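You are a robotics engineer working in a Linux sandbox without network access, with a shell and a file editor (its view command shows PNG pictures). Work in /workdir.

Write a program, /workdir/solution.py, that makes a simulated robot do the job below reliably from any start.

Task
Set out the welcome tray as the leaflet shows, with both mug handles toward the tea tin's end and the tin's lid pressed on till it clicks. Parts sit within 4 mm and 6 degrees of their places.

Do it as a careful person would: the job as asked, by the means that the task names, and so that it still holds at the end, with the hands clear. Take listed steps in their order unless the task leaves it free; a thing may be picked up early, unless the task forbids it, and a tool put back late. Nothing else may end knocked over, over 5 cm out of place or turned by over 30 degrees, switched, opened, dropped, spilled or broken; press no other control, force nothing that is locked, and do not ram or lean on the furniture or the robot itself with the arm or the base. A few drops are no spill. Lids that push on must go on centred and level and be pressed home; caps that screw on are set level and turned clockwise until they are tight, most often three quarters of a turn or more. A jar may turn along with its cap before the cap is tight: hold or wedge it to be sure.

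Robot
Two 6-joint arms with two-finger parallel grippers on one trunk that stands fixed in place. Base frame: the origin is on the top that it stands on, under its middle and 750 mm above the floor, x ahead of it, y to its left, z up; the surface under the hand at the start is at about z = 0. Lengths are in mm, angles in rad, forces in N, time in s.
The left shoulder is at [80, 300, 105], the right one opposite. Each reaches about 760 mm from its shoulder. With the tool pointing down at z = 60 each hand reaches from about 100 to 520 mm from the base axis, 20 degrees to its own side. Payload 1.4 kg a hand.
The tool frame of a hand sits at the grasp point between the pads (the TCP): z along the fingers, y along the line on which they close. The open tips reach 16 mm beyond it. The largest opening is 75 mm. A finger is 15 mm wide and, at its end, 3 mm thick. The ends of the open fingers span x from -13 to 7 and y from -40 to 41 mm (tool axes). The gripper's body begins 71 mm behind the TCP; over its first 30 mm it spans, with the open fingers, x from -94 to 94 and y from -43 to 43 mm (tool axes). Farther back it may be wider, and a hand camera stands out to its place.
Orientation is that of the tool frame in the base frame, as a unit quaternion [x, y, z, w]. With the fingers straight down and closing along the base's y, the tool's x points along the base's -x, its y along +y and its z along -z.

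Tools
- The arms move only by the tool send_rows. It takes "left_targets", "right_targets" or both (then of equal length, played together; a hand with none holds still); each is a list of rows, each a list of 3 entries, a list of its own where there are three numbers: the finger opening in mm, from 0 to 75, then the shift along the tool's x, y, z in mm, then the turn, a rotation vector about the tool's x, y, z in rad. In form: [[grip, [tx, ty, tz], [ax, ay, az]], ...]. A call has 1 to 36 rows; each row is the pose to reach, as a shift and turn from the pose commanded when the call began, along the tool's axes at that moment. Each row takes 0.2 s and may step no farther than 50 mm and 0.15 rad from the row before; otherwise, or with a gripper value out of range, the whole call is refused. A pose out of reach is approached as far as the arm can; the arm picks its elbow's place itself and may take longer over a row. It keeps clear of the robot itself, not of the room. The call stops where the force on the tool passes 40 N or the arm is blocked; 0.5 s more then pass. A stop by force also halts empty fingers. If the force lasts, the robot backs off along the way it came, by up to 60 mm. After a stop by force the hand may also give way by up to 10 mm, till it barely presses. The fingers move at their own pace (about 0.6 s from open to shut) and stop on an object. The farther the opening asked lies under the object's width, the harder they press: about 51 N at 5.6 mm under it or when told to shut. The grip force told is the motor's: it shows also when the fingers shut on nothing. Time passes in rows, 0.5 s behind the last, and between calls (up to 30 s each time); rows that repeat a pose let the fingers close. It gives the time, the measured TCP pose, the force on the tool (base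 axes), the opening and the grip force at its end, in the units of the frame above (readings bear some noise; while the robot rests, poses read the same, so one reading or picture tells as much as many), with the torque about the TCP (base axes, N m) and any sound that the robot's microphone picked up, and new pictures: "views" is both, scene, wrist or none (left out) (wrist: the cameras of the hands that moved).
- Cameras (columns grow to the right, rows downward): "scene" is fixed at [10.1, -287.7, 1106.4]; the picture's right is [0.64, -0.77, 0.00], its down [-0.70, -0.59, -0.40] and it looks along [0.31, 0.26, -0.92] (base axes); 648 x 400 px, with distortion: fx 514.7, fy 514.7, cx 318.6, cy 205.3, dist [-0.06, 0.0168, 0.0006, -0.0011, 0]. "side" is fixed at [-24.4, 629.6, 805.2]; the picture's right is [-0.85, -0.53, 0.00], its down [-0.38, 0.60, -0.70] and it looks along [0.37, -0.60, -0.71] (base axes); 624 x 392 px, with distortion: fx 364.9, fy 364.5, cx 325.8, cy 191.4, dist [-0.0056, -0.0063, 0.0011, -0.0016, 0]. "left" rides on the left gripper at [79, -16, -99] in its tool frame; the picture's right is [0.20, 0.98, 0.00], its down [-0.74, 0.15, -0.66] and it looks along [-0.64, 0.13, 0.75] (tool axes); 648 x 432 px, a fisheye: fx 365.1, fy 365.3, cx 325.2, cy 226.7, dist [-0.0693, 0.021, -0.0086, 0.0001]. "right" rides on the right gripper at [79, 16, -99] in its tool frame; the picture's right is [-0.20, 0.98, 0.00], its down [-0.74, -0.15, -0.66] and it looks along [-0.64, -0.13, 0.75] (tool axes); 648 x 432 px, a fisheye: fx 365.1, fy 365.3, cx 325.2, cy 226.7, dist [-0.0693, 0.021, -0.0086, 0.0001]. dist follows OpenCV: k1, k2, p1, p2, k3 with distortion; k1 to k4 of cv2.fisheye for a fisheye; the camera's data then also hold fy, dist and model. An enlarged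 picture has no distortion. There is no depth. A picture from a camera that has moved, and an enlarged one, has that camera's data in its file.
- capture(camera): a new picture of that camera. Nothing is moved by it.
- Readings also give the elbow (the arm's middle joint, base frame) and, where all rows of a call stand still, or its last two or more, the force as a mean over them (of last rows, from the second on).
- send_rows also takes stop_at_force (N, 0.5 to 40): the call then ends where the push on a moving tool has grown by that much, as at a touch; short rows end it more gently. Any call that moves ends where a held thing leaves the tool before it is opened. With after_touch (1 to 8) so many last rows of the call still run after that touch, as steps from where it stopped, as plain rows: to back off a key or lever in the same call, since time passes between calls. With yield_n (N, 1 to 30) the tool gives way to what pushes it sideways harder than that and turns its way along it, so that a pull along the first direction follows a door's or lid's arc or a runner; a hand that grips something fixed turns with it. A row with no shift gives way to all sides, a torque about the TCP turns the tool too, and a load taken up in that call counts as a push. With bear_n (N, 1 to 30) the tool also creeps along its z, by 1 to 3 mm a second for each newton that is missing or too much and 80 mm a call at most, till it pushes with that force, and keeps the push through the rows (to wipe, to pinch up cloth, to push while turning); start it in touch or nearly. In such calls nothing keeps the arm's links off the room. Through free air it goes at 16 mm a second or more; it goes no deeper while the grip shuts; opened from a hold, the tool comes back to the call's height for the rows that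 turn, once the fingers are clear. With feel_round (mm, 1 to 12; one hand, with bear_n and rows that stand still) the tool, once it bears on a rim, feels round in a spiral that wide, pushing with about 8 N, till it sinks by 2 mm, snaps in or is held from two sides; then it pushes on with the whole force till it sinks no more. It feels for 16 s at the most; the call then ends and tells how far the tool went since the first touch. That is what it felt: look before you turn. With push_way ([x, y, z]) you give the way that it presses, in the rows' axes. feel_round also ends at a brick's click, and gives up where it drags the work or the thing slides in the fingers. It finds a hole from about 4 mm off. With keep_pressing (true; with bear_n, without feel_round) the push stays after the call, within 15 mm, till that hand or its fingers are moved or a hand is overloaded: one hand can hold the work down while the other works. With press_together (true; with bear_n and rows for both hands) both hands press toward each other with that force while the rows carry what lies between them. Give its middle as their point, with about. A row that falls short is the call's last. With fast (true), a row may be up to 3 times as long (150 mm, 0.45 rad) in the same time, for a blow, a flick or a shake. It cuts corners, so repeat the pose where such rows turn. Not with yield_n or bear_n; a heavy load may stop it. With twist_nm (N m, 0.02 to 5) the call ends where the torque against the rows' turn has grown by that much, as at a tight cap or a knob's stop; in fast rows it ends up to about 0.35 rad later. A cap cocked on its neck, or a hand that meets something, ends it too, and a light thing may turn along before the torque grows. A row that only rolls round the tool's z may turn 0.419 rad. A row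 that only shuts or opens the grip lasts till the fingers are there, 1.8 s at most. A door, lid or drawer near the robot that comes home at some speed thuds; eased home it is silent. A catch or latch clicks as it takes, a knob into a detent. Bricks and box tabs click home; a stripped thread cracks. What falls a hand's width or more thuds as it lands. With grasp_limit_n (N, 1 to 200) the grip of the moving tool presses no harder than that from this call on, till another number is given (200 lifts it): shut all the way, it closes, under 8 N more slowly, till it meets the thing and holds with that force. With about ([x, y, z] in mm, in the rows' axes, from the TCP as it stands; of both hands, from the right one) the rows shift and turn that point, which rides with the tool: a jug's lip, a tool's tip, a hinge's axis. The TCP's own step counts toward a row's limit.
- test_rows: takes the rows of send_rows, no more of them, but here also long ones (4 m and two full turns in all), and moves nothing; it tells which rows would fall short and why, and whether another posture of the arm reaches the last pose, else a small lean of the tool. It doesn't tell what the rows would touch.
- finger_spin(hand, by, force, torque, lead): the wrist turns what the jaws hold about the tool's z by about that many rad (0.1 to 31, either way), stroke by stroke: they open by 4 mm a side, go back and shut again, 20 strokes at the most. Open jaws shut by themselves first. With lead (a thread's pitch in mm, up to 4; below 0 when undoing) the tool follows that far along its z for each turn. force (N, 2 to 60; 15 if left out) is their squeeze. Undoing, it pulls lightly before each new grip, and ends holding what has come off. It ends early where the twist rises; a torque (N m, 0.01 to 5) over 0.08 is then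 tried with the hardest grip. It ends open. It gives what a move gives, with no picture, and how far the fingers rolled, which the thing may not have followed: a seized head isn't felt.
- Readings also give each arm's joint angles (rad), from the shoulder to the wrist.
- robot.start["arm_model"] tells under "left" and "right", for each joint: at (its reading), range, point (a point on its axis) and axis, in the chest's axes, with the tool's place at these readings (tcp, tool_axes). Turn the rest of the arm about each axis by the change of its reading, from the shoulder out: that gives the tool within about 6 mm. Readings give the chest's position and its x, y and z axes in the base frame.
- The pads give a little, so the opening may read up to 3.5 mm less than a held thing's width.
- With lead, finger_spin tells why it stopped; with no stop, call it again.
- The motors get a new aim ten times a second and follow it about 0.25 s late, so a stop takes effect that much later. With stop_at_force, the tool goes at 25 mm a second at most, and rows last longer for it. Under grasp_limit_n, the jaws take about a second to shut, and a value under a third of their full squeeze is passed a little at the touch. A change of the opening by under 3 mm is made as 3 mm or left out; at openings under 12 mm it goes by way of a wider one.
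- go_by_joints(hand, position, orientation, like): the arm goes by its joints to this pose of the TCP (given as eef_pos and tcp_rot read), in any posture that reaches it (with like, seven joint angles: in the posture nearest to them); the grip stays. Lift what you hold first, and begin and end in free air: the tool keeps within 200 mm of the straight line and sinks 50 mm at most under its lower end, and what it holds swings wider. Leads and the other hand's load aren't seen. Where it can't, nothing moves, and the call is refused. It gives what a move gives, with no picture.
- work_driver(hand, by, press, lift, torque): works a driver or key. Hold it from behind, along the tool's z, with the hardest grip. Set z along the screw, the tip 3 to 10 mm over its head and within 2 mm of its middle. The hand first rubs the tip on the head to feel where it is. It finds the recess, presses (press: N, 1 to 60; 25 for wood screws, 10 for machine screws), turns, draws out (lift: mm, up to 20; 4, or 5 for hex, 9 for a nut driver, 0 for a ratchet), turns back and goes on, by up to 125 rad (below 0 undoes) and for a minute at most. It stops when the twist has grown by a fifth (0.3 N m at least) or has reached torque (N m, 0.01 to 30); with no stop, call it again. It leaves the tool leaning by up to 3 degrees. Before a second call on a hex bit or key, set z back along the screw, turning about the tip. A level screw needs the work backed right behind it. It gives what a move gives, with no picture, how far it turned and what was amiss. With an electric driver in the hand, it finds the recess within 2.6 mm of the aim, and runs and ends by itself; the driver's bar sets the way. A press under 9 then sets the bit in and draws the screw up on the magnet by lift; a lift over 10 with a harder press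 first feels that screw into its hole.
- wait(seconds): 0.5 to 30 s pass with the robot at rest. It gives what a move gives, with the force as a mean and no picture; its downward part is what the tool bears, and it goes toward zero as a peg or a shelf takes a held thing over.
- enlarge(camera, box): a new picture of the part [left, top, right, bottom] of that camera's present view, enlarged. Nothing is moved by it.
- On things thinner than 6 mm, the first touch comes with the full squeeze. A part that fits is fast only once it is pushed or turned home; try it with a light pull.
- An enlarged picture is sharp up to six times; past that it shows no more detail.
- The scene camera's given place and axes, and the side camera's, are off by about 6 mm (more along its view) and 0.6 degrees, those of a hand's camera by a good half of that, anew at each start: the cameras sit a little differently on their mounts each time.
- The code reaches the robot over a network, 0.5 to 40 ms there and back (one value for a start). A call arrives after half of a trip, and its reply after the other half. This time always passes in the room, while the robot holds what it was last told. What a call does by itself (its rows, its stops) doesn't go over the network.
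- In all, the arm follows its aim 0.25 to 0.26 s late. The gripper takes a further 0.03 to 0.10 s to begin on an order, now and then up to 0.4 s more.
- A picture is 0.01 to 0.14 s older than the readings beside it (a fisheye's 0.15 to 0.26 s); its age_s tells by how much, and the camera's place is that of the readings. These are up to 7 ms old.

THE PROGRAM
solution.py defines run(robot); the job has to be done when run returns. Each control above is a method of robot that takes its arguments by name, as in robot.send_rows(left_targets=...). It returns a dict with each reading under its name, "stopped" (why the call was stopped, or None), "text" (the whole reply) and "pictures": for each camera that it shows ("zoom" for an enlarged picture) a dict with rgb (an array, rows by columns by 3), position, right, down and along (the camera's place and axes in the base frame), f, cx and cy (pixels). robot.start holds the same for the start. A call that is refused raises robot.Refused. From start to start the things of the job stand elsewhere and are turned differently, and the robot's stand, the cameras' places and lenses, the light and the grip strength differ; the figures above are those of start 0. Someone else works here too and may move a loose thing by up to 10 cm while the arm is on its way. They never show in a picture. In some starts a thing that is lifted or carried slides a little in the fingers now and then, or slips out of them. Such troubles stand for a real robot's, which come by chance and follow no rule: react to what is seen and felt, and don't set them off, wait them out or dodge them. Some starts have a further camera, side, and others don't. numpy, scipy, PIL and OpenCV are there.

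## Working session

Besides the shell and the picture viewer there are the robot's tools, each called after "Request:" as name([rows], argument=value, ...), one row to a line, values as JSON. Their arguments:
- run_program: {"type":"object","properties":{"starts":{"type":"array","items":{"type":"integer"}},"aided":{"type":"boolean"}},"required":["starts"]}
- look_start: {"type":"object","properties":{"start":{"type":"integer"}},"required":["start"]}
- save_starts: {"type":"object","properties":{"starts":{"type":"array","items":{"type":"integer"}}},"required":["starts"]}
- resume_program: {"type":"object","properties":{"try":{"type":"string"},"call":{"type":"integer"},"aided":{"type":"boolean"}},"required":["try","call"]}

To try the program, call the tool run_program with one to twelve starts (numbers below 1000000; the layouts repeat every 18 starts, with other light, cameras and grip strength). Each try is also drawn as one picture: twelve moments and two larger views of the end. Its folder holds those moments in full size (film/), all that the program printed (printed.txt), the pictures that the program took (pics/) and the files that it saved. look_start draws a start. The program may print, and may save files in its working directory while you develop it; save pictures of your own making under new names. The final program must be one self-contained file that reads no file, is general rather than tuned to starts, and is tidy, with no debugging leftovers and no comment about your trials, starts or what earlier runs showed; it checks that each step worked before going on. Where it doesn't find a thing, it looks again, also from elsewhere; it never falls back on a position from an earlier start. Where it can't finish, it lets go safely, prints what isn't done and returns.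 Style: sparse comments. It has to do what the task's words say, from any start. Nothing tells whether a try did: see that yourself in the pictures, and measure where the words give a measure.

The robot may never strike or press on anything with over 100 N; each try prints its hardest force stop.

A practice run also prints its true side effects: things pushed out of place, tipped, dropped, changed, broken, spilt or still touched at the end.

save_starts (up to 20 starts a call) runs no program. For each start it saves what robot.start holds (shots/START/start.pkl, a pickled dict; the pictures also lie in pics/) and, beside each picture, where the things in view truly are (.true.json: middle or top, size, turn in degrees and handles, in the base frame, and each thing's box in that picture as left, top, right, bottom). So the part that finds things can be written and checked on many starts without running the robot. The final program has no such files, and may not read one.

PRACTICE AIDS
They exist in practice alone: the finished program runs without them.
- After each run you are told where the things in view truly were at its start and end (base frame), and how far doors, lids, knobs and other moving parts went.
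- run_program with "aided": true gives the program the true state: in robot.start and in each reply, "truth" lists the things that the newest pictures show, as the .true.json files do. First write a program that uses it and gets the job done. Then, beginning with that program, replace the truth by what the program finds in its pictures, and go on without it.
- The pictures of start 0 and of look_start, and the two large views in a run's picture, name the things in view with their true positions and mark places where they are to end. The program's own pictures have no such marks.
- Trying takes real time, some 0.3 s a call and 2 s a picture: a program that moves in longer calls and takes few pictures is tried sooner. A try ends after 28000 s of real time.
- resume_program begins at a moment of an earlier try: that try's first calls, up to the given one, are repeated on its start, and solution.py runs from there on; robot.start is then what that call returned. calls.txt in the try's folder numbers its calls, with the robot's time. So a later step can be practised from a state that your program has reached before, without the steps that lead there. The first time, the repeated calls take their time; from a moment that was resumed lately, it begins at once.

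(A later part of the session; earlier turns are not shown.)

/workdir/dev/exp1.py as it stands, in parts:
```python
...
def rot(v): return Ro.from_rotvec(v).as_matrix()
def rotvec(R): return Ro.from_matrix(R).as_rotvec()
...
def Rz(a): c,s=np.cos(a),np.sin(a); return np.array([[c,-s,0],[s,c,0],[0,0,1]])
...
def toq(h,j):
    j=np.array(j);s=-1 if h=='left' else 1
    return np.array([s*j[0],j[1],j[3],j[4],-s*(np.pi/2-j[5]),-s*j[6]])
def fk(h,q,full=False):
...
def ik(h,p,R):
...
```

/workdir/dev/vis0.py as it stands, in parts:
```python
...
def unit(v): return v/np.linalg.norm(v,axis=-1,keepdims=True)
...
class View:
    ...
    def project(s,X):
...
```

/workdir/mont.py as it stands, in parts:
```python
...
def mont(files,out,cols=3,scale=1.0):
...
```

```bash
cd /workdir; cat > dev/vis1.py <<'E'
from vis0 import *
class Shape:
    def __init__(s,lathes,lines=(),boxes=(),tube=None):
        s.lathes=[(np.array(o,float),np.array(p,float)) for o,p in lathes];s.boxes=[np.array(b,float) for b in boxes];s.tube=tube
        X,T,W=[],[],[]
        for o,p in s.lathes:
            for r,z,w in p[p[:,2]>0]:
                a=np.arange(0,2*np.pi,2*np.pi/72);c,n=np.cos(a),np.sin(a)
                X.append(o+np.c_[r*c,r*n,z+0*a]);T.append(np.c_[-n,c,0*a]*r*a[1]);W.append(w+0*a)
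        for a,b,w in lines:
            a,b=np.array(a,float),np.array(b,float);n=40
            X.append(a+(b-a)*((np.arange(n)+.5)/n)[:,None]);T.append(np.tile((b-a)/n,(n,1)));W.append(np.full(n,w))
        s.X,s.T,s.W=np.vstack(X),np.vstack(T),np.concatenate(W)
    def edges(s,eye,fixed=False):
        X,T,W=[s.X],[s.T],[s.W]
        for o,p in s.lathes:
            e=eye-o;rho=np.hypot(e[0],e[1])+1e-9;az=np.arctan2(e[1],e[0])
            for (r0,z0,_),(r1,z1,_) in zip(p[:-1],p[1:]):
                if z1-z0<2: continue
                n=8 if fixed else int(np.ceil((z1-z0)/3))
                c=(r0+(r1-r0)/(z1-z0)*(e[2]-z0))/rho
                t=((np.arange(n)+.5)/n)[:,None]
                for a in az+np.array([-1,1])*np.arccos(np.clip(c,-1,1)):
                    A=o+[r0*np.cos(a),r0*np.sin(a),z0];B=o+[r1*np.cos(a),r1*np.sin(a),z1]
                    X.append(A+(B-A)*t);T.append(np.tile((B-A)/n,(n,1)));W.append(np.full(n,1.*(abs(c)<0.97)))
        if s.tube is not None:
            P,r=s.tube;M=(P[1:]+P[:-1])/2;D=P[1:]-P[:-1];N=unit(np.cross(D,eye-M))
            for sg in (-1,1): X.append(M+sg*r*N);T.append(D);W.append(np.ones(len(M)))
        return np.vstack(X),np.vstack(T),np.concatenate(W)
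    def hides(s,X,eye):
        D=eye-X;L=np.linalg.norm(D,axis=1);D=D/L[:,None];hid=np.zeros(len(X),bool)
        for o,p in s.lathes:
            mid=o+[0,0,(p[:,1].min()+p[:,1].max())/2];rad=np.hypot(p[:,0].max(),np.ptp(p[:,1])/2)
            i=np.nonzero(np.linalg.norm(np.cross(mid-X,D),axis=1)<rad)[0]
            if not len(i): continue
            x,y,z=(X[i]-o).T[:,:,None];dx,dy,dz=D[i].T[:,:,None]
            r0,z0,r1,z1=p[:-1,0],p[:-1,1],p[1:,0],p[1:,1]
            flat=np.abs(z1-z0)<1e-3;k=(r1-r0)/np.where(flat,1,z1-z0)
            with np.errstate(all='ignore'):
                t=(z0-z)/dz;r=np.hypot(x+t*dx,y+t*dy)
                h=flat&(t>1)&(t<L[i,None])&((r-r0)*(r-r1)<0)
                m=r0+k*(z-z0);a=dx*dx+dy*dy-(k*dz)**2;b=x*dx+y*dy-m*k*dz;q=np.sqrt(b*b-a*(x*x+y*y-m*m))
                for t in ((-b-q)/a,(-b+q)/a):
                    zz=z+t*dz;h|=~flat&(t>1)&(t<L[i,None])&((zz-z0)*(zz-z1)<=0)
            hid[i]|=h.any(1)
        for b in s.boxes:
            with np.errstate(all='ignore'):
                t0=(b[0]+.1-X)/D;t1=(b[1]-.1-X)/D
            hid|=np.maximum(np.minimum(t0,t1).max(1),0)<np.maximum(t0,t1).min(1)
        return hid
def rect(a,b,z,w): 
    c=[(a,b,z),(-a,b,z),(-a,-b,z),(a,-b,z)];return [(c[i-1],c[i],w) for i in range(4)]
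def tray_shape(d):
    la=[]
    for (x,y),r in zip([(d['bx0'],d['by']),(d['bx1'],d['by']),(d['mx0'],d['my']),(d['mx1'],d['my']),(d['tx'],d['ty'])],[d['rb']]*2+[d['rm']]*2+[d['rt']]):
        la.append(((x,y,0),[(r+d['w'],d['fl'],.5),(r+d['w'],d['top'],1),(r,d['top'],1),(r,d['fl'],.5)]))
    a,b,t,h=d['a'],d['b'],d['t'],d['h']
    return Shape(la,rect(a,b,h,1)+rect(a-t,b-t,h,1)+rect(a,b,d['z0'],1)+rect(a-t,b-t,d['fl'],.5),
        [[(-a,-b,0),(a,t-b,h)],[(-a,b-t,0),(a,b,h)],[(-a,-b,0),(t-a,b,h)],[(a-t,-b,0),(a,b,h)]])
TRAY=dict(bx0=-60,bx1=60,by=52,mx0=-121,mx1=-1,my=-42,tx=125,ty=-42,rb=29.5,rm=36.5,rt=28.5,w=4,fl=6,top=16,a=178,b=98,t=5,h=22,z0=0)
class Body:
    def __init__(s,shape,p,R): s.shape=shape;s.p=np.array(p,float);s.R=R
def look(im,u):
    sh=u.shape[:-1];u=u.reshape(-1,2).astype(np.float32);n=len(u);pad=-n%1024
    u=np.vstack([u,np.zeros((pad,2),np.float32)]).reshape(-1,1024,2)
    o=cv2.remap(im,u,None,cv2.INTER_LINEAR)
    return o.reshape(n+pad,-1)[:n].reshape(sh+im.shape[2:])
def samples(v,b,others,fixed=False):
    eye=(v.p-b.p)@b.R;X,T,W=b.shape.edges(eye,fixed)
    ok=(W>0)&~b.shape.hides(X,eye+0)
    idx=np.arange(len(X));X=X@b.R.T+b.p;T=T@b.R.T
    u=v.project(X);h,w=v.rgb.shape[:2]
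    ok&=(u[:,0]>3)&(u[:,0]<w-4)&(u[:,1]>3)&(u[:,1]<h-4)&((X-v.p)@v.R[:,2]>20)
    if v.mask is not None: ok&=look(v.mask,u)==0
    for o in others:
        if o is not b and ok.any(): ok[ok]&=~o.shape.hides((X[ok]-o.p)@o.R,(v.p-o.p)@o.R)
    X,T,W,u,idx=X[ok],T[ok],W[ok],u[ok],idx[ok]
    J=np.stack([v.project(X+e*.05)-u for e in np.eye(3)],-1)/.05
    t=np.einsum('nij,nj->ni',J,T);l=np.linalg.norm(t,axis=1)+1e-9;n=np.c_[-t[:,1],t[:,0]]/l[:,None]
    return dict(X=X,u=u,n=n,J=J,w=W*np.minimum(l/4,1),idx=idx)
def response(v,u,n):
    gx,gy=look(v.gx,u),look(v.gy,u)
    a=((gx*n[...,:1]+gy*n[...,1:])**2).sum(-1);b=((gx*n[...,1:]-gy*n[...,:1])**2).sum(-1)
    return a,b
def match(v,S,sig):
    L=int(np.ceil(2.5*sig))+1;d=np.arange(-L,L+.1,.5);u,n=S['u'],S['n']
    a,b=response(v,u[:,None]+n[:,None]*d[:,None],n[:,None])
    g=np.sqrt(a);q=np.clip((a-4*b)/(a+b+1.0),0,1)*np.minimum(g/4,1)**.5
    pk=(g[:,1:-1]>=g[:,:-2])&(g[:,1:-1]>g[:,2:])
    sc=pk*q[:,1:-1]*np.exp(-.5*(d[1:-1]/sig)**2);j=sc.argmax(1)+1;i=np.arange(len(j))
    off=d[j]+.25*(g[i,j-1]-g[i,j+1])/np.minimum(g[i,j-1]-2*g[i,j]+g[i,j+1],-1e-6)*(sc[i,j-1]>0)
    return off,sc[i,j-1]
def twistjac(S,c):
    g=np.einsum('ni,nij->nj',S['n'],S['J']);return np.c_[g,np.cross(S['X']-c,g)]
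def nudge(o,d): o.p=o.p+d[:3];o.R=rot(d[3:])@o.R
def fit(views,bodies,pri,sigs=(4,3,2,1.5,1,1),others=None,extra=None):
    nodes=list(pri);ix={id(o):6*k for k,o in enumerate(nodes)};N=6*len(nodes);ne=extra.n if extra else 0
    for sig in sigs:
        H=np.zeros((N+ne,N+ne));g=np.zeros(N+ne);stat={}
        for v in views:
            for b in bodies:
                S=samples(v,b,others or bodies,extra is not None)
                if len(S['u'])<8: continue
                off,sc=match(v,S,sig);w=S['w']*sc/(0.5+sig*sig*.5)
                stat[v,b]=((S['w']*sc).sum()/S['w'].sum(),np.sqrt((w*off**2).sum()/(w.sum()+1e-9)),len(off))
                cols=[];A=[]
                if id(b) in ix: cols+=range(ix[id(b)],ix[id(b)]+6);A.append(twistjac(S,b.p))
                if id(v) in ix: cols+=range(ix[id(v)],ix[id(v)]+6);A.append(-twistjac(S,v.p))
                if extra: cols+=range(N,N+ne);A.append(extra.jac(v,b,S))
                if not A: continue
                A=np.hstack(A);H[np.ix_(cols,cols)]+=A.T@(A*w[:,None]);g[cols]+=A.T@(w*off)
        for o in nodes:
            p0,R0,s=pri[o];k=ix[id(o)];W=1/np.array(s,float)**2
            H[k:k+6,k:k+6]+=np.diag(W);g[k:k+6]+=W*np.r_[p0-o.p,rotvec(R0@o.R.T)]
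        if ne: H[N:,N:]+=np.eye(ne)*1
        d=np.linalg.solve(H,g)
        for o in nodes: nudge(o,d[ix[id(o)]:ix[id(o)]+6])
        if extra: extra.step(d[N:])
    return stat
def shake(v,bodies,node,sig,n=3000,top=4,others=None,rng=np.random.default_rng(0)):
    U,Nn,JJ,W=[],[],[],[]
    for b in bodies:
        S=samples(v,b,others or bodies);k=rng.random(len(S['w']))<S['w']*400/max(S['w'].sum(),400)
        r=S['X'][k]-node.p;J=S['J'][k];JJ.append(np.concatenate([J,np.cross(r[:,None],J)],2)*(-1 if node is v else 1));U.append(S['u'][k]);Nn.append(S['n'][k])
    U,Nn,JJ=np.vstack(U),np.vstack(Nn),np.vstack(JJ)
    if len(U)<5: return [np.zeros(6)]
    def sc(D):
        a,b=response(v,U+np.einsum('nij,kj->kni',JJ,D),Nn);return ((a-b)/(a+b+4)).mean(1)
    D=rng.normal(size=(n,6))*sig
    for f in (.25,.12,.06):
        best=D[np.argsort(-sc(D))[:40]];D=np.vstack([best,np.repeat(best,20,0)+rng.normal(size=(800,6))*sig*f])
    return D[np.argsort(-sc(D))[:top]]
def draw(v,bodies,scale=2,others=None):
    im=cv2.resize(v.rgb[...,::-1],None,fx=scale,fy=scale,interpolation=cv2.INTER_CUBIC)
    for b in bodies:
        S=samples(v,b,others or bodies)
        if not len(S['u']): continue
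        off,sc=match(v,S,1)
        for u,s_ in zip(S['u'],sc): cv2.circle(im,tuple(np.round(((u+.5)*scale-.5)*16).astype(int)),10,(0,255,0) if s_>.3 else (255,0,255),-1,cv2.LINE_AA,4)
    return im
FM={'left':[[(222,150),(232,158),(197,385),(150,405),(62,320),(120,250)],[(428,188),(445,205),(540,345),(550,400),(520,432),(130,432),(140,388),(320,392),(335,378),(390,378),(398,260),(415,198)]]}
FM['right']=[[(2*325-x-5,y) for x,y in p] for p in FM['left']]
def handview(pic,h):
    v=View(pic);v.mask=np.zeros(v.rgb.shape[:2],np.uint8)
    for p in FM[h]: cv2.fillPoly(v.mask,[np.array(p)],1)
    v.mask=cv2.dilate(v.mask,np.ones((13,13),np.uint8));return v
View.mask=None
E
cat > dev/t1.py <<'E'
from vis1 import *
import sys,time
sys.path.insert(0,'.');from mont import mont
np.set_printoptions(precision=2,suppress=True,linewidth=200)
out={}
for st in (6,24):
    L=pickle.load(open(f'runs/005_start{st}/log.pkl','rb'))
    tray=Body(tray_shape(TRAY),[324,11,0],Rz(np.radians(-97)));ims=[];out[st]=[]
    for h,rd,pic,cmd in L:
        if h=='scene' or rd[h+'_eef_pos'][1]*(1 if h=='left' else -1)>290: continue
        v=handview(pic,h);p0,R0=v.p.copy(),v.R.copy();t=time.time()
        s=np.array([3,3,3,.04,.04,.04]);best=None
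        for k in range(2):
          v.p,v.R=p0,R0
          for d in shake(v,[tray],v,s,top=1):
            v.p,v.R=p0,R0;nudge(v,d);stat=fit([v],[tray],{v:(p0,R0,s*3)})[v,tray]
            if best is None or stat[0]>best[0][0]: best=(stat,v.p,v.R)
        stat,v.p,v.R=best
        print(h,np.array(stat),v.p-p0,np.degrees(rotvec(v.R@R0.T)),round(time.time()-t,1))
        out[st].append((h,rd,pic,v.p,v.R,stat));ims.append(draw(v,[tray],1.5))
    if st==6: mont(ims[:4]+ims[-2:],'v/a.png',2,1)
pickle.dump(out,open('dev/pnp.pkl','wb'))
E
python3 dev/t1.py
```

```text
left [   0.54    0.79 1136.  ] [ 9.67  6.49 -9.71] [2.63 4.52 1.15] 0.9
left [  0.56   0.71 966.  ] [  8.17  11.2  -10.95] [1.87 1.5  1.34] 0.8
left [  0.59   0.72 388.  ] [18.08  6.88  0.21] [2.05 4.58 1.4 ] 0.8
left [  0.6    0.66 909.  ] [11.42 12.67 -9.84] [1.47 2.58 1.23] 0.8
left [   0.48    0.82 1048.  ] [ 7.34  6.6  -5.09] [2.5  2.6  1.86] 0.7
left [  0.51   0.79 876.  ] [  7.64   8.83 -10.18] [ 4.02 -0.28  1.88] 0.6
left [   0.65    0.6  1430.  ] [ 5.43  6.37 -9.48] [0.08 3.08 1.08] 0.5
left [  0.55   0.68 881.  ] [ 6.76  8.21 -6.89] [2.63 1.46 1.85] 0.5
left [  0.63   0.62 943.  ] [10.27 12.76 -9.9 ] [1.76 2.1  1.02] 0.5
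left [   0.64    0.59 1229.  ] [ 5.15  6.48 -6.84] [1.58 2.86 1.61] 0.7
left [   0.43    0.85 1127.  ] [ 0.92  6.44 -5.39] [2.68 3.79 1.55] 0.6
left [   0.54    0.73 1175.  ] [ 5.06  6.77 -6.  ] [1.86 3.23 1.64] 0.5
left [   0.68    0.51 1201.  ] [ 7.59  8.54 -7.75] [2.44 1.4  1.67] 0.6
left [   0.49    0.82 1077.  ] [ 8.   10.07 -9.38] [3.08 0.58 1.59] 0.5
left [   0.61    0.67 1132.  ] [ 6.55  7.66 -7.75] [2.81 1.03 1.55] 0.5
left [   0.53    0.83 1130.  ] [  8.3    3.69 -11.72] [3.35 1.93 1.55] 0.5
left [   0.42    0.81 1036.  ] [  4.7    8.29 -10.23] [2.61 1.14 1.22] 0.5
left [   0.61    0.7  1213.  ] [-0.38  7.86 -8.45] [2.47 2.13 1.49] 0.6
left [   0.38    0.86 1125.  ] [ 5.55  6.45 -5.96] [3.2  1.84 1.42] 0.6
left [   0.55    0.75 1373.  ] [ 5.98  7.32 -8.82] [2.93 1.41 1.74] 0.6
left [   0.53    0.71 1067.  ] [ 5.48  9.31 -8.03] [2.61 1.57 1.49] 0.6
left [   0.66    0.62 1254.  ] [ 6.71  7.28 -8.33] [0.67 2.86 1.31] 0.5
right [   0.57    0.66 1138.  ] [-7.23 -2.32 -4.69] [ 1.31 -0.68 -0.79] 0.5
right [  0.51   0.73 598.  ] [-1.76 -4.52 -0.63] [ 2.56 -0.15  0.06] 0.5
right [   0.61    0.62 1084.  ] [-6.31 -0.78 -3.31] [ 0.73 -0.53 -0.79] 0.6
right [   0.65    0.55 1242.  ] [-4.93 -1.52 -2.26] [ 0.87 -0.52 -0.43] 0.6
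right [  0.56   0.67 993.  ] [-6.62  0.59 -0.55] [ 1.03 -0.91 -0.27] 0.5
right [   0.52    0.75 1128.  ] [-7.72 -2.84 -2.66] [ 1.57 -0.48 -0.71] 0.5
right [   0.61    0.63 1271.  ] [-4.39  3.   -1.85] [ 0.63 -0.76 -0.29] 0.6
right [  0.55   0.76 822.  ] [-1.79  6.35  1.28] [ 0.22  0.15 -0.98] 0.5
right [   0.46    0.84 1237.  ] [-12.62   3.62  -6.4 ] [ 1.02 -0.92 -0.65] 0.5
right [  0.63   0.59 809.  ] [-4.07 -2.02 -4.  ] [ 1.38 -0.36 -0.52] 0.5
right [  0.52   0.78 796.  ] [-6.    0.05 -2.22] [ 1.83 -0.3  -0.71] 0.5
right [  0.55   0.59 982.  ] [-3.93  5.73 -2.34] [ 0.36 -0.61 -0.74] 0.5
right [   0.67    0.54 1091.  ] [-4.19 -3.55 -1.94] [ 0.66 -0.22 -0.69] 0.5
right [  0.53   0.77 707.  ] [-6.36 -3.16 -6.17] [ 1.08 -1.63 -0.46] 0.5
right [  0.54   0.77 946.  ] [-1.72 -1.76  1.1 ] [-0.01 -0.18 -0.63] 0.6
right [  0.57   0.77 907.  ] [-5.09 -2.79 -2.57] [ 1.31 -0.4  -0.96] 0.5
right [   0.51    0.71 1267.  ] [-9.29  3.88 -2.62] [ 0.57 -0.51 -0.89] 0.7
right [   0.62    0.61 1212.  ] [-9.01  2.35 -4.86] [ 0.23 -0.99 -0.61] 0.5
right [   0.43    0.87 1140.  ] [-1.48  3.08  4.68] [ 1.63  1.23 -0.88] 0.6
right [   0.56    0.8  1003.  ] [-5.2   3.61  1.37] [ 0.18 -0.09 -0.74] 0.5
right [   0.53    0.69 1304.  ] [-8.56  3.55 -3.27] [ 1.   -0.81 -0.39] 0.5
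right [  0.61   0.6  768.  ] [ 1.2  -3.58  1.32] [ 1.8   0.64 -0.44] 0.5
left [   0.53    0.78 1140.  ] [  6.     7.96 -11.35] [2.03 4.8  1.43] 0.6
left [  0.51   0.77 970.  ] [ 7.67  9.23 -8.31] [1.71 1.69 1.52] 0.6
left [  0.61   0.7  413.  ] [17.91  5.47  1.98] [1.92 4.72 1.46] 0.5
left [  0.57   0.72 918.  ] [13.62 12.27 -6.3 ] [1.2  3.11 1.15] 0.6
left [   0.48    0.84 1030.  ] [ 1.44  7.86 -5.74] [1.31 1.45 1.78] 0.6
left [  0.58   0.63 870.  ] [  6.56   9.05 -13.03] [ 3.09 -0.09  1.84] 0.5
left [   0.61    0.59 1429.  ] [ 4.6   5.65 -7.71] [-0.1   3.21  0.88] 0.6
left [  0.54   0.61 891.  ] [ 6.58  6.77 -4.82] [2.62 1.96 1.84] 0.5
left [  0.61   0.65 956.  ] [10.47 11.72 -7.96] [1.5  2.32 1.15] 0.6
left [   0.63    0.57 1236.  ] [ 3.87  4.84 -4.52] [1.56 3.05 1.51] 0.6
left [   0.47    0.72 1116.  ] [-3.35  7.34 -7.54] [1.86 3.07 1.35] 0.6
left [   0.56    0.67 1180.  ] [ 3.24  6.52 -5.07] [1.58 3.1  1.5 ] 0.5
left [   0.66    0.5  1204.  ] [ 4.94  7.16 -6.56] [2.18 1.42 1.77] 0.5
left [   0.47    0.82 1100.  ] [ 6.14  8.98 -8.52] [2.8  0.48 1.66] 0.5
left [   0.58    0.68 1150.  ] [ 4.06  5.98 -6.61] [2.68 0.96 1.6 ] 0.6
left [   0.56    0.77 1120.  ] [  9.04   3.49 -10.61] [3.1  2.27 1.42] 0.6
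left [   0.39    0.89 1023.  ] [10.09  3.48 -8.96] [3.28 2.2  2.3 ] 0.6
left [   0.58    0.72 1216.  ] [-3.44  8.22 -7.89] [2.08 2.31 1.6 ] 0.5
left [   0.36    0.88 1134.  ] [ 4.11  8.84 -5.72] [1.95 1.07 1.51] 0.5
left [   0.57    0.76 1363.  ] [11.01  9.71 -5.81] [2.37 2.27 1.16] 0.5
left [   0.54    0.64 1078.  ] [ 4.23  7.92 -5.78] [2.5  1.94 1.45] 0.5
left [   0.64    0.59 1266.  ] [ 5.96  5.16 -5.63] [0.67 3.11 1.31] 0.5
right [   0.55    0.74 1158.  ] [-9.18 -0.94 -6.33] [ 1.46 -1.13  0.08] 0.6
right [  0.51   0.77 593.  ] [0.6  0.08 1.45] [1.67 0.18 0.69] 0.5
right [   0.62    0.62 1086.  ] [-8.39  1.34 -4.44] [ 0.75 -1.36 -0.11] 0.5
right [   0.64    0.61 1249.  ] [-6.51  0.67 -3.19] [ 1.07 -1.52  0.2 ] 0.5
right [  0.57   0.66 994.  ] [-5.4   2.95 -1.13] [ 0.15 -1.29  0.14] 0.6
right [   0.52    0.75 1125.  ] [-8.28 -1.43 -2.63] [ 1.52 -1.12  0.1 ] 0.5
right [   0.57    0.74 1271.  ] [-3.5   3.34 -0.08] [ 0.74 -0.72  0.46] 0.5
right [  0.56   0.77 838.  ] [-1.71  8.4   1.3 ] [-0.06 -0.18 -0.07] 0.5
right [   0.41    0.95 1239.  ] [-8.37  4.3  -4.07] [ 0.45 -0.5   0.05] 0.5
right [  0.63   0.58 825.  ] [-6.53 -1.71 -4.  ] [ 1.38 -0.19  0.39] 0.5
right [  0.57   0.69 810.  ] [-9.91  4.93 -2.87] [ 1.09 -0.86 -0.06] 0.5
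right [  0.57   0.58 987.  ] [-3.4   8.55 -2.85] [-0.59 -0.81 -0.09] 0.5
right [   0.65    0.55 1106.  ] [-7.   -2.07 -2.6 ] [ 0.89 -0.73  0.01] 0.5
right [  0.52   0.71 738.  ] [-2.96  3.26  8.36] [-0.06  0.52 -0.21] 0.5
right [  0.51   0.84 954.  ] [-1.68 -3.2  -0.63] [1.19 0.22 0.08] 0.5
right [  0.58   0.77 907.  ] [-7.54 -1.37 -3.44] [ 1.37 -0.81 -0.07] 0.5
right [   0.49    0.77 1265.  ] [-10.17   5.73  -3.94] [ 0.06 -1.25  0.07] 0.6
right [   0.62    0.62 1178.  ] [-8.23  5.73 -4.06] [ 0.13 -1.2   0.11] 0.5
right [   0.43    0.86 1153.  ] [-2.23  5.33  3.59] [1.03 0.93 0.01] 0.6
right [   0.56    0.8  1031.  ] [-5.01  5.3   2.54] [ 0.08 -0.59 -0.11] 0.5
right [   0.53    0.72 1307.  ] [-8.73  5.84 -3.02] [ 0.18 -1.23  0.21] 0.6
right [  0.55   0.73 779.  ] [2.65 2.05 2.43] [0.57 0.6  0.27] 0.5
```

View /workdir/v/a.png

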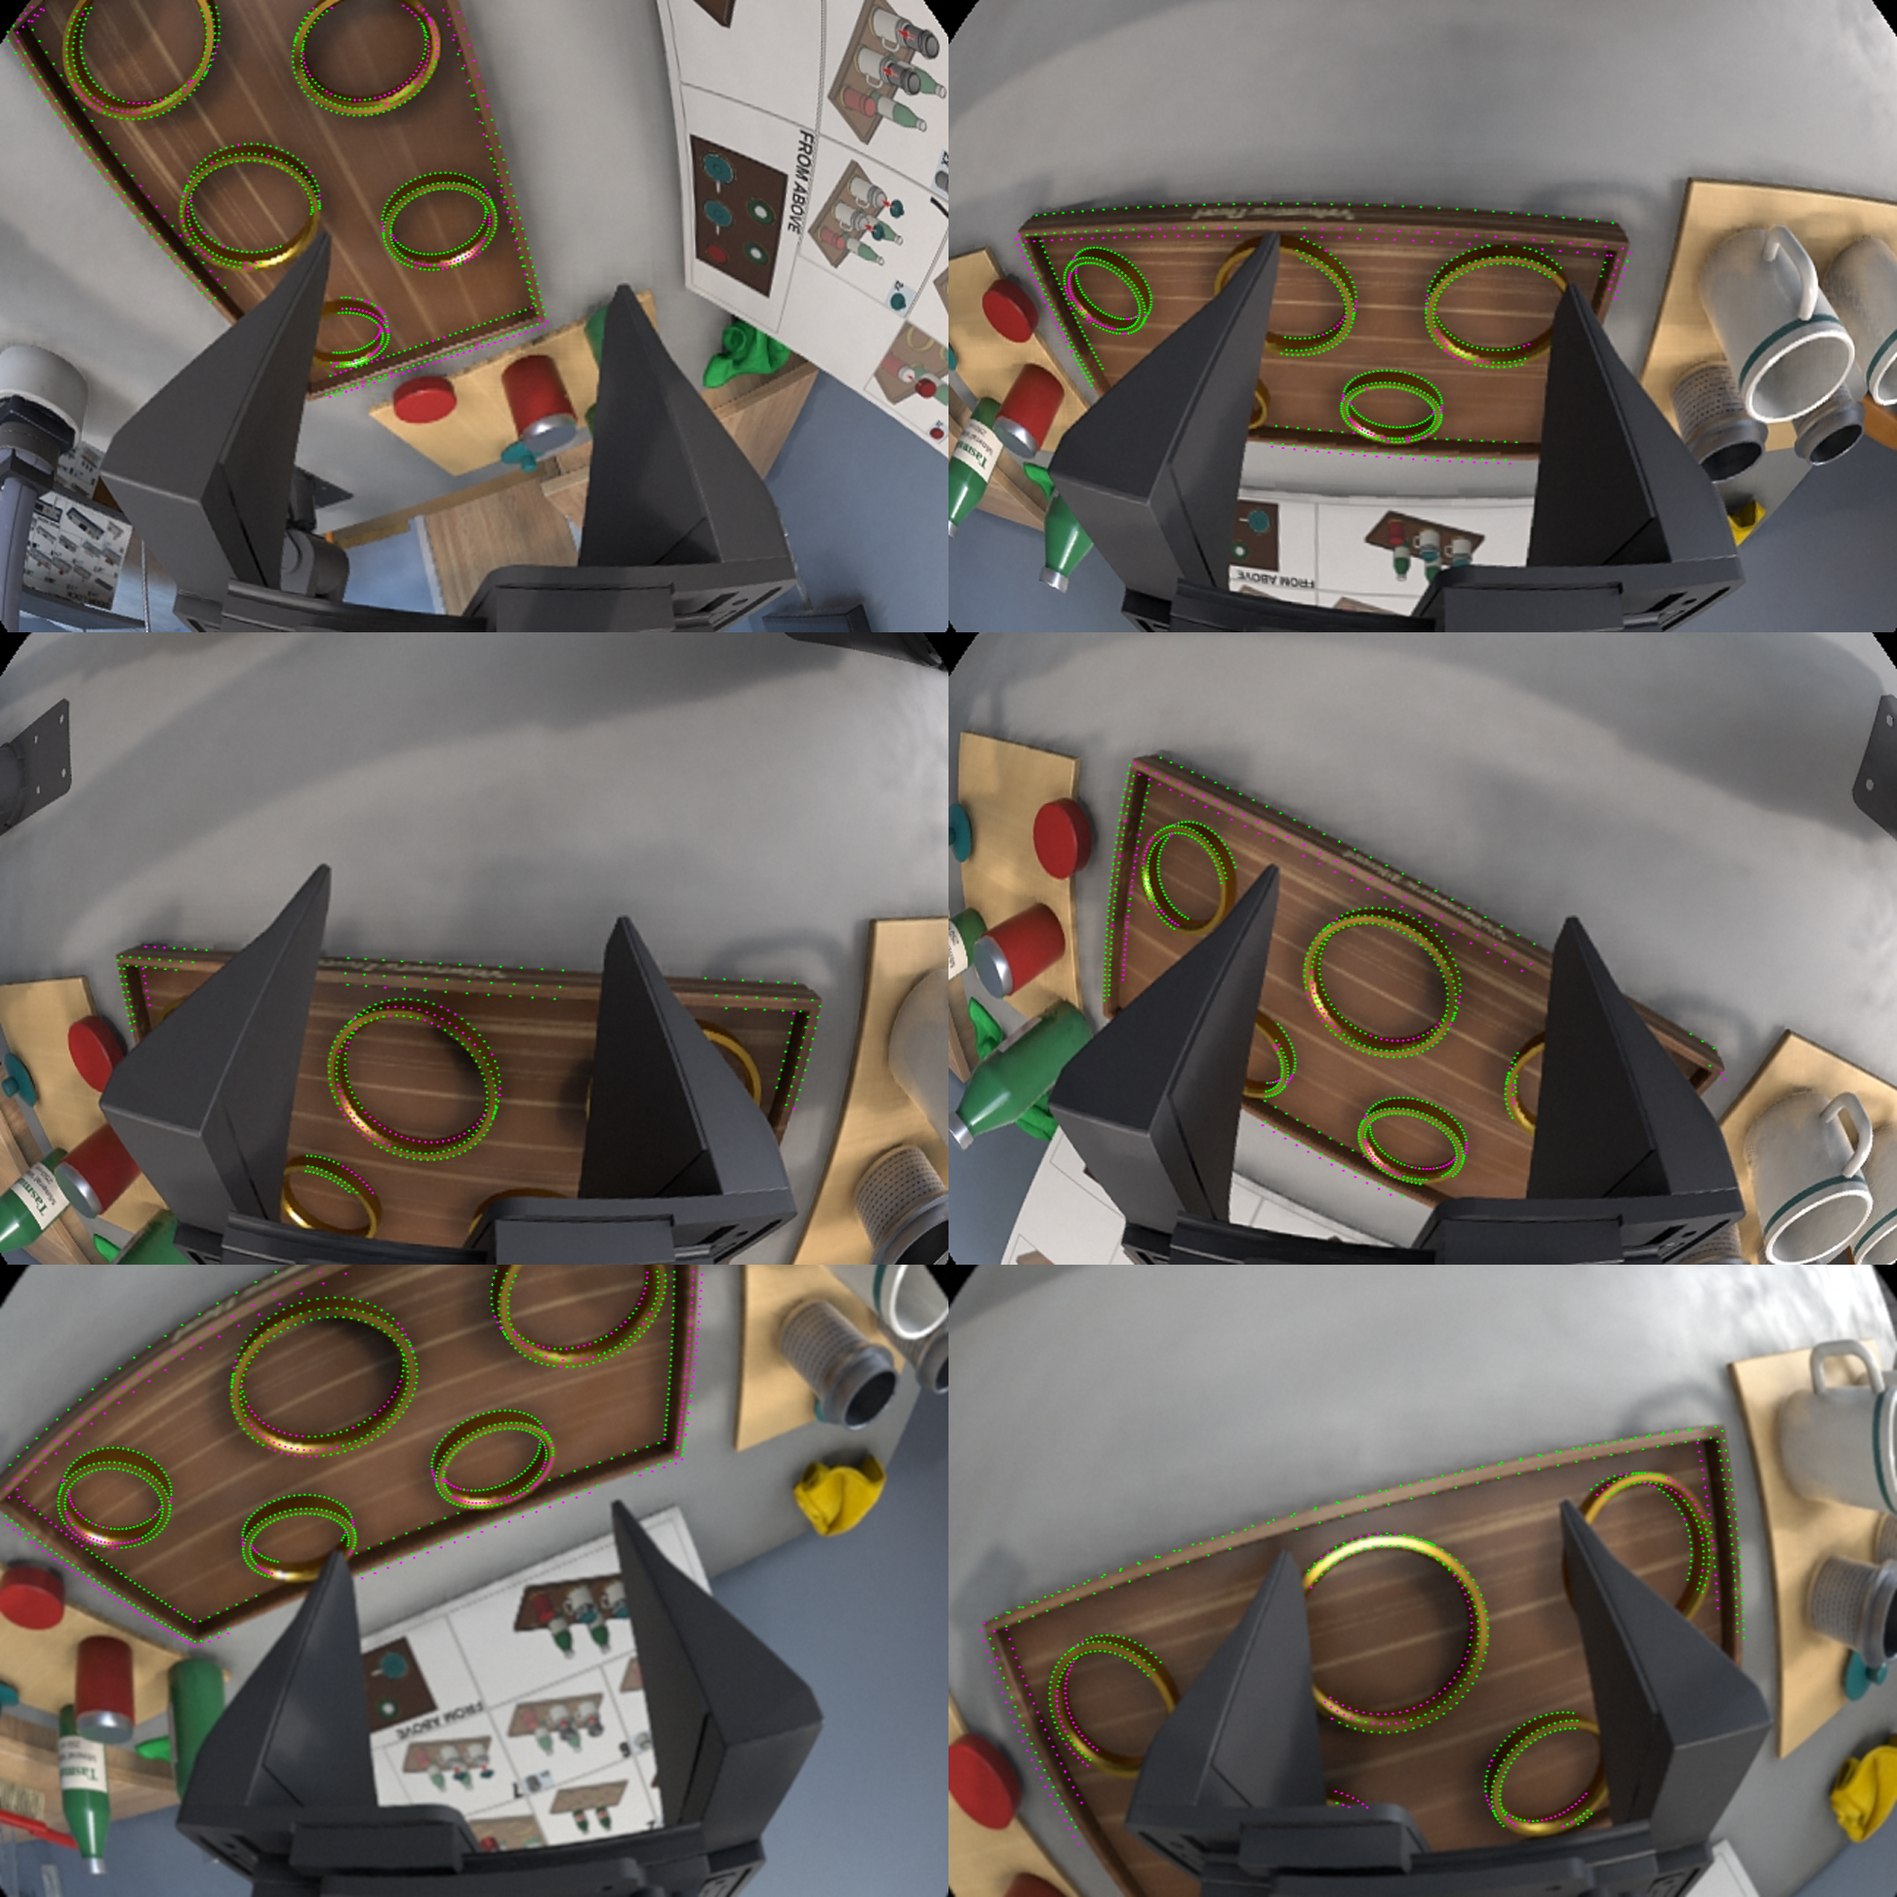

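```bash
cd /workdir; cat >> dev/vis1.py <<'E'
class Extra:
    def __init__(s,make,d,keys,bodies):
        s.make,s.d,s.keys,s.bodies=make,d,keys,bodies;s.n=len(keys);s.step(np.zeros(s.n))
    def step(s,x):
        for k,e in zip(s.keys,x): s.d[k]=s.d[k]+float(e)
        s.shape=s.make(s.d);s.alt=[s.make({**s.d,k:s.d[k]+.01}) for k in s.keys]
        for b in s.bodies: b.shape=s.shape
    def jac(s,v,b,S):
        if b not in s.bodies: return np.zeros((len(S['u']),s.n))
        eye=(v.p-b.p)@b.R;g=np.einsum('ni,nij->nj',S['n'],S['J'])@b.R;X0=s.shape.edges(eye,True)[0][S['idx']]
        out=[]
        for a in s.alt:
            X=a.edges(eye,True)[0]
            out.append(((X[S['idx']]-X0)*g).sum(1)/.01)
        return np.array(out).T
E
cat > dev/t2.py <<'E'
from vis1 import *
import sys
sys.path.insert(0,'.');from mont import mont
np.set_printoptions(precision=2,suppress=True,linewidth=200)
out=pickle.load(open('dev/pnp.pkl','rb'))
d=dict(TRAY);tray=Body(tray_shape(d),[324,11,0],Rz(np.radians(-97)));V=[]
for st in out:
    for h,rd,pic,p,R,stat in out[st]:
        v=handview(pic,h);v.p,v.R=p,R;V.append(v);v.st=st;v.h=h;v.rd=rd
pri={v:(v.p,v.R,[20,20,20,.2,.2,.2]) for v in V}
ex=Extra(tray_shape,d,[k for k in d if k not in('a','h')],[tray])
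for sigs in ((3,2,2),(2,1.5,1.5),(1,1,1)):
    stat=fit(V,[tray],pri,sigs,extra=ex);print({k:round(x,2) for k,x in d.items()},np.mean(list(stat.values()),0))
stat=fit(V,[tray],pri,(4,3,2,1.5,1,1));stat=fit(V,[tray],pri,(1,1,.7),extra=ex);print({k:round(x,2) for k,x in d.items()},np.mean(list(stat.values()),0))
print(np.array([x[0] for x in stat.values()]))
pickle.dump([(v.st,v.h,v.rd,v.pic,v.p,v.R) for v in V],open('dev/pnp2.pkl','wb'))
mont([draw(V[i],[tray],3)[100:900,300:1500] for i in (4,70)],'v/a.png',1,1)
E
python3 dev/t2.py
```

```text
{'bx0': -60.3, 'bx1': 60.22, 'by': 52.38, 'mx0': -120.69, 'mx1': -0.23, 'my': -42.03, 'tx': 125.4, 'ty': -41.95, 'rb': 29.76, 'rm': 36.66, 'rt': 28.64, 'w': 3.64, 'fl': 7.86, 'top': 19.46, 'a': 178, 'b': 97.98, 't': 4.3, 'h': 22, 'z0': 2.12} [   0.78    0.89 1078.05]
{'bx0': -60.02, 'bx1': 60.1, 'by': 52.08, 'mx0': -120.18, 'mx1': -0.04, 'my': -42.02, 'tx': 125.09, 'ty': -41.97, 'rb': 29.7, 'rm': 36.59, 'rt': 28.58, 'w': 3.64, 'fl': 9.29, 'top': 21.04, 'a': 178, 'b': 97.89, 't': 5.03, 'h': 22, 'z0': 3.71} [   0.77    0.64 1076.49]
{'bx0': -59.86, 'bx1': 60.16, 'by': 52.03, 'mx0': -119.94, 'mx1': 0.14, 'my': -41.97, 'tx': 125.05, 'ty': -42.0, 'rb': 29.67, 'rm': 36.59, 'rt': 28.55, 'w': 3.66, 'fl': 9.76, 'top': 21.35, 'a': 178, 'b': 97.88, 't': 5.25, 'h': 22, 'z0': 4.05} [   0.73    0.46 1076.83]
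{'bx0': -59.88, 'bx1': 60.14, 'by': 52.05, 'mx0': -119.95, 'mx1': 0.12, 'my': -41.95, 'tx': 125.04, 'ty': -41.98, 'rb': 29.68, 'rm': 36.62, 'rt': 28.57, 'w': 3.66, 'fl': 9.85, 'top': 21.32, 'a': 178, 'b': 97.9, 't': 5.27, 'h': 22, 'z0': 4.09} [   0.67    0.37 1076.35]
[0.67 0.72 0.73 0.74 0.65 0.71 0.69 0.69 0.74 0.69 0.58 0.66 0.74 0.65 0.73 0.75 0.69 0.69 0.7  0.76 0.66 0.72 0.61 0.68 0.67 0.64 0.67 0.69 0.7  0.68 0.59 0.69 0.62 0.62 0.62 0.62 0.65 0.72 0.64
 0.7  0.68 0.68 0.68 0.64 0.62 0.66 0.72 0.71 0.65 0.66 0.63 0.64 0.7  0.65 0.57 0.62 0.67 0.64 0.67 0.69 0.65 0.65 0.65 0.7  0.65 0.66 0.62 0.7  0.71 0.67 0.69 0.73 0.72 0.71 0.61 0.71 0.64 0.64
 0.64 0.63 0.67 0.75 0.65 0.72 0.69 0.72 0.72 0.65]
```

View /workdir/v/a.png

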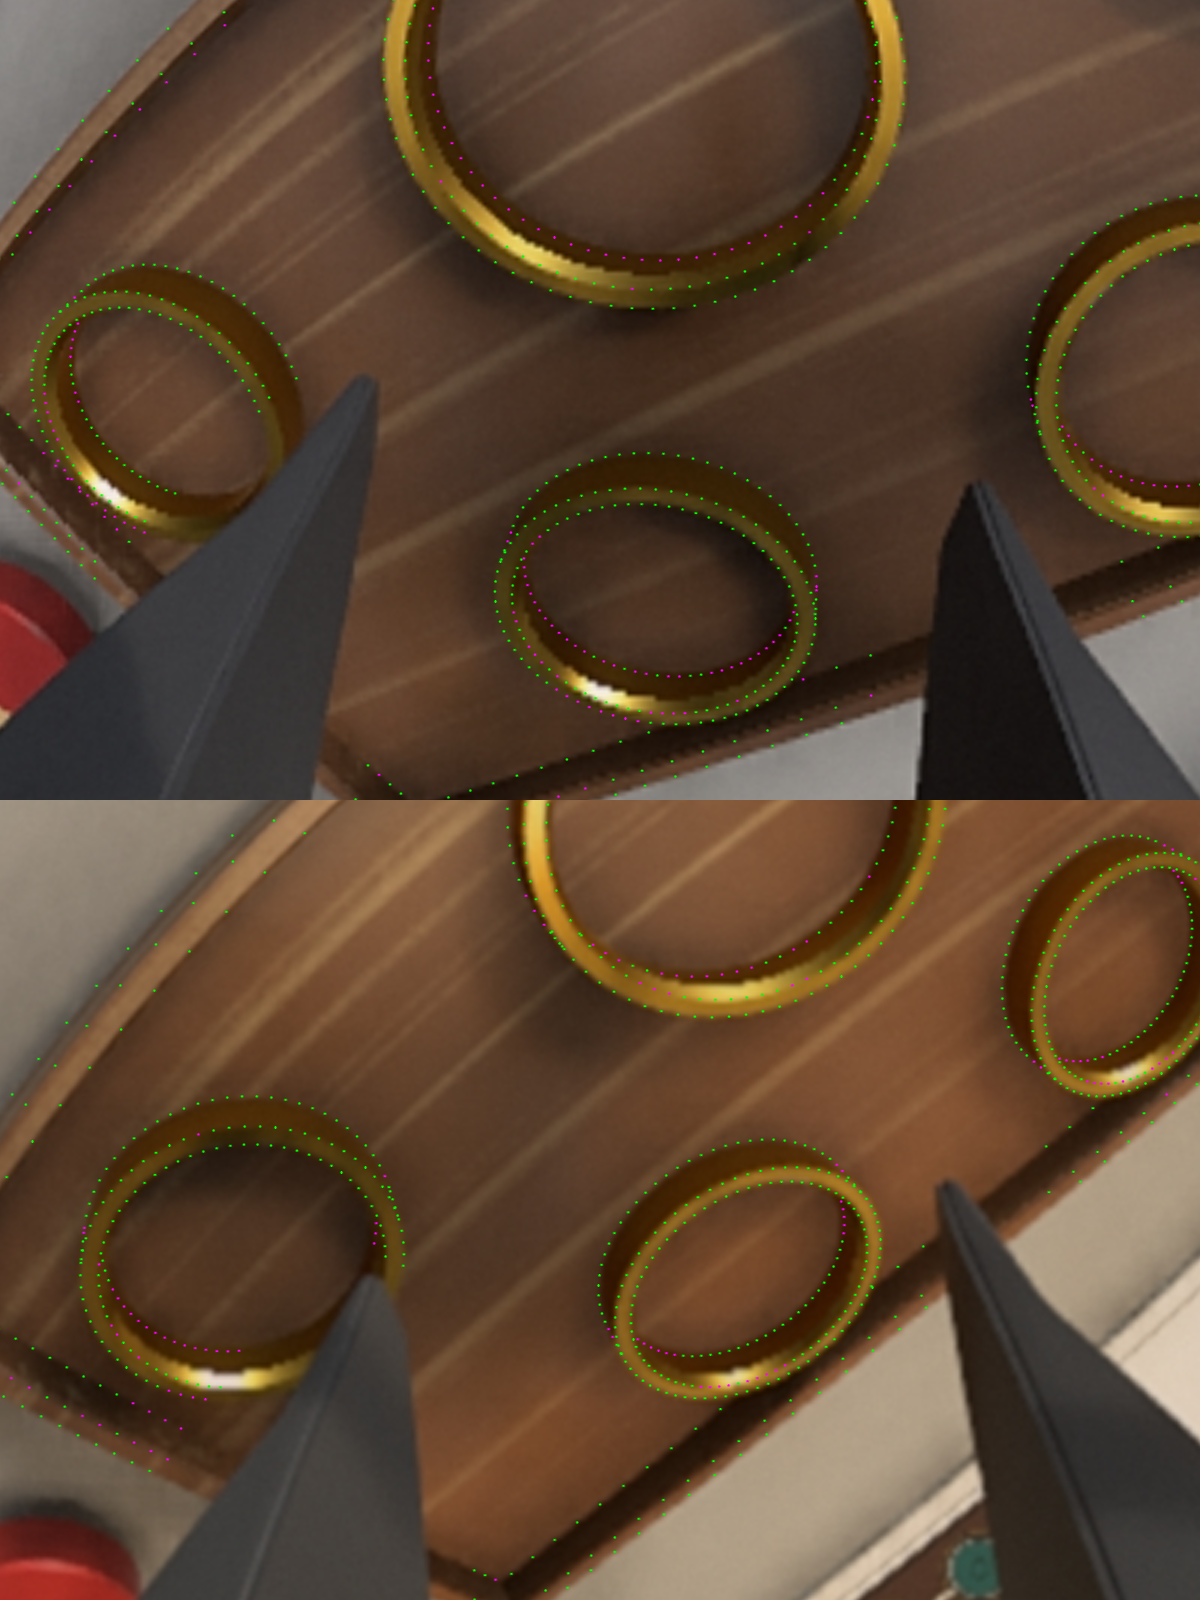

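```bash
cd /workdir; cat > dev/t3.py <<'E'
from vis1 import *
from scipy.optimize import least_squares
np.set_printoptions(precision=2,suppress=True,linewidth=200)
D=pickle.load(open('dev/pnp2.pkl','rb'))
def torque(h,q):
    p,R,P,A=fk(h,q,True)
    c=[(P[1]+P[2])/2,(P[2]+P[3])/2,(P[3]+P[4])/2,P[4],p+R@[-25,0,-90]];m=[1.4,1.0,.4,.4,.7];first=[1,2,3,4,5]
    return np.array([sum(mm*9.81e-3*A[j]@np.cross(cc-P[j],[0,0,-1]) for cc,mm,f in zip(c,m,first) if f>=j) for j in range(6)])
for st in (6,24):
  for mode in ('off','off+flex','all'):
    E=[]
    for s,h,rd,pic,p,R in D:
        if s!=st: continue
        v=View(pic);tp=np.array(rd[h+'_eef_pos']);tR=Ro.from_quat(rd[h+'_tcp_rot']).as_matrix();q=ik(h,tp,tR)
        E.append((h,q,tR.T@(v.p-tp),tR.T@v.R,p,R,torque(h,q),toq(h,rd[h+'_joint angles'])))
    def res(x):
        out=[];c=np.array([324,11,0]);T=Rz(x[3])
        for h,q,cp,cR,p,R,tau,_ in E:
            y=x[4:][:30] if h=='left' else x[34:]
            a,B=fk(h,q+y[:6]+y[12:18]*tau*(mode!='off')+(mode=='all')*(y[18:24]*np.tanh(tau/.05)+y[24:30]*(q-[0,.2,1.6,1.2,0,0])))
            a,B=a+B@(cp+y[6:9]),B@rot(y[9:12])@cR
            p=T@(p-c)+c+x[:3];R=T@R
            k=np.array([0,0,150.])
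            out+=[(a+B@k-p-R@k),rotvec(B@R.T)*200]
        sg=np.r_[[.05]*6,[3]*3,[.006]*3,[.1]*6,[.02]*6,[.02]*6]
        return np.r_[np.ravel(out),x[:4]/[1,1,5,.01],x[4:]/np.r_[sg,sg]]
    x=least_squares(res,np.zeros(64)).x;r=res(x)[:6*len(E)].reshape(-1,6)
    print(st,mode,'rms',r.std(0),'tray',x[:3],np.degrees(x[3]).round(2))
    for y in (x[4:34],x[34:]): print('   off',np.degrees(y[:6]),'cam',y[6:9],np.degrees(y[9:12]),'flex',np.degrees(y[12:18]),*(('play',np.degrees(y[18:24]),'gain',y[24:]*100) if mode=='all' else ()))
print(np.array([e[6] for e in E]).mean(0),np.array([e[6] for e in E]).std(0))
E
python3 dev/t3.py
```

```text
6 off rms [0.93 0.95 0.95 0.6  0.59 0.65] tray [-3.    5.13  1.1 ] 1.3
   off [2.   0.37 0.72 2.65 0.21 1.  ] cam [-2.49  1.17  2.63] [ 0.14 -0.27 -0.03] flex [ 0. -0.  0. -0.  0.  0.]
   off [ 1.17 -0.55  1.05 -1.69  0.11 -0.39] cam [ 2.67  0.4  -5.62] [-0.04  0.02  0.  ] flex [0. 0. 0. 0. 0. 0.]
6 off+flex rms [0.94 0.86 0.74 0.6  0.46 0.6 ] tray [-3.32  4.14 -0.49] 1.23
   off [1.86 0.6  2.8  2.52 0.2  1.07] cam [-2.22  1.24  3.75] [ 0.15 -0.26 -0.03] flex [ 0.   -0.01 -0.43  0.62  0.53 -0.59]
   off [ 1.11 -1.49  2.03 -1.81  0.08 -0.41] cam [ 2.82  0.54 -3.94] [-0.02  0.13  0.  ] flex [ 0.    0.09 -0.14  0.86  0.96 -2.23]
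6 all rms [0.9  0.64 0.71 0.61 0.5  0.52] tray [-2.53  2.38  1.56] 1.08
   off [0.67 0.81 1.47 2.66 0.18 1.  ] cam [-1.95  1.28  2.03] [ 0.17 -0.27 -0.03] flex [-0.    0.01 -0.35  0.46  0.22  0.74] play [0.   0.13 0.24 0.01 0.04 0.4 ] gain [-2.12 -0.21  0.63  0.15 -0.28 -0.55]
   off [ 0.92 -1.1   1.92 -1.54  0.07 -0.34] cam [ 2.87  0.49 -4.53] [-0.02  0.18  0.  ] flex [-0.    0.02 -0.19  0.29  1.42  0.26] play [ 0.   -0.18  0.31  0.05 -0.   -0.12] gain [-0.09  0.32 -0.85 -1.56  0.42 -0.07]
24 off rms [0.97 0.9  0.85 0.54 0.59 0.63] tray [-2.56  4.39  1.  ] 1.22
   off [1.8  0.34 0.59 2.71 0.33 1.16] cam [-3.4   0.32  1.66] [ 0.22 -0.22 -0.02] flex [ 0. -0.  0.  0.  0. -0.]
   off [ 1.21 -0.48  1.03 -1.58  0.17  0.24] cam [ 2.12  3.83 -5.02] [ 0.26 -0.45 -0.11] flex [0. 0. 0. 0. 0. 0.]
24 off+flex rms [0.98 0.85 0.69 0.57 0.43 0.55] tray [-2.82  3.49 -0.29] 1.17
   off [1.67 0.61 2.42 2.59 0.32 1.24] cam [-3.14  0.4   2.56] [ 0.22 -0.22 -0.02] flex [-0.   -0.02 -0.39  0.59  0.3  -2.37]
   off [ 1.14 -1.24  2.22 -1.61  0.13  0.24] cam [ 2.34  3.91 -3.34] [ 0.27 -0.34 -0.11] flex [ 0.    0.07 -0.2   0.79  1.12 -1.96]
24 all rms [0.95 0.67 0.66 0.51 0.48 0.5 ] tray [-1.97  1.89  2.17] 1.05
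   off [0.53 1.15 1.02 2.84 0.31 1.18] cam [-2.83  0.46  0.78] [ 0.22 -0.23 -0.02] flex [-0.   -0.06 -0.28  0.41  0.36  0.71] play [ 0.    0.18  0.16 -0.01 -0.    0.2 ] gain [-2.09  0.46  0.39 -0.22 -0.15 -0.42]
   off [ 0.94 -1.07  1.85 -1.18  0.12  0.34] cam [ 2.44  3.84 -3.73] [ 0.27 -0.27 -0.11] flex [ 0.    0.04 -0.25  0.53  1.98  0.27] play [-0.   -0.17  0.3  -0.03 -0.04 -0.11] gain [-0.07  0.2  -0.43 -1.2   0.57 -0.03]
[ 0.    6.63  5.    0.1   0.02 -0.  ] [0.   1.59 0.23 0.22 0.15 0.03]
```

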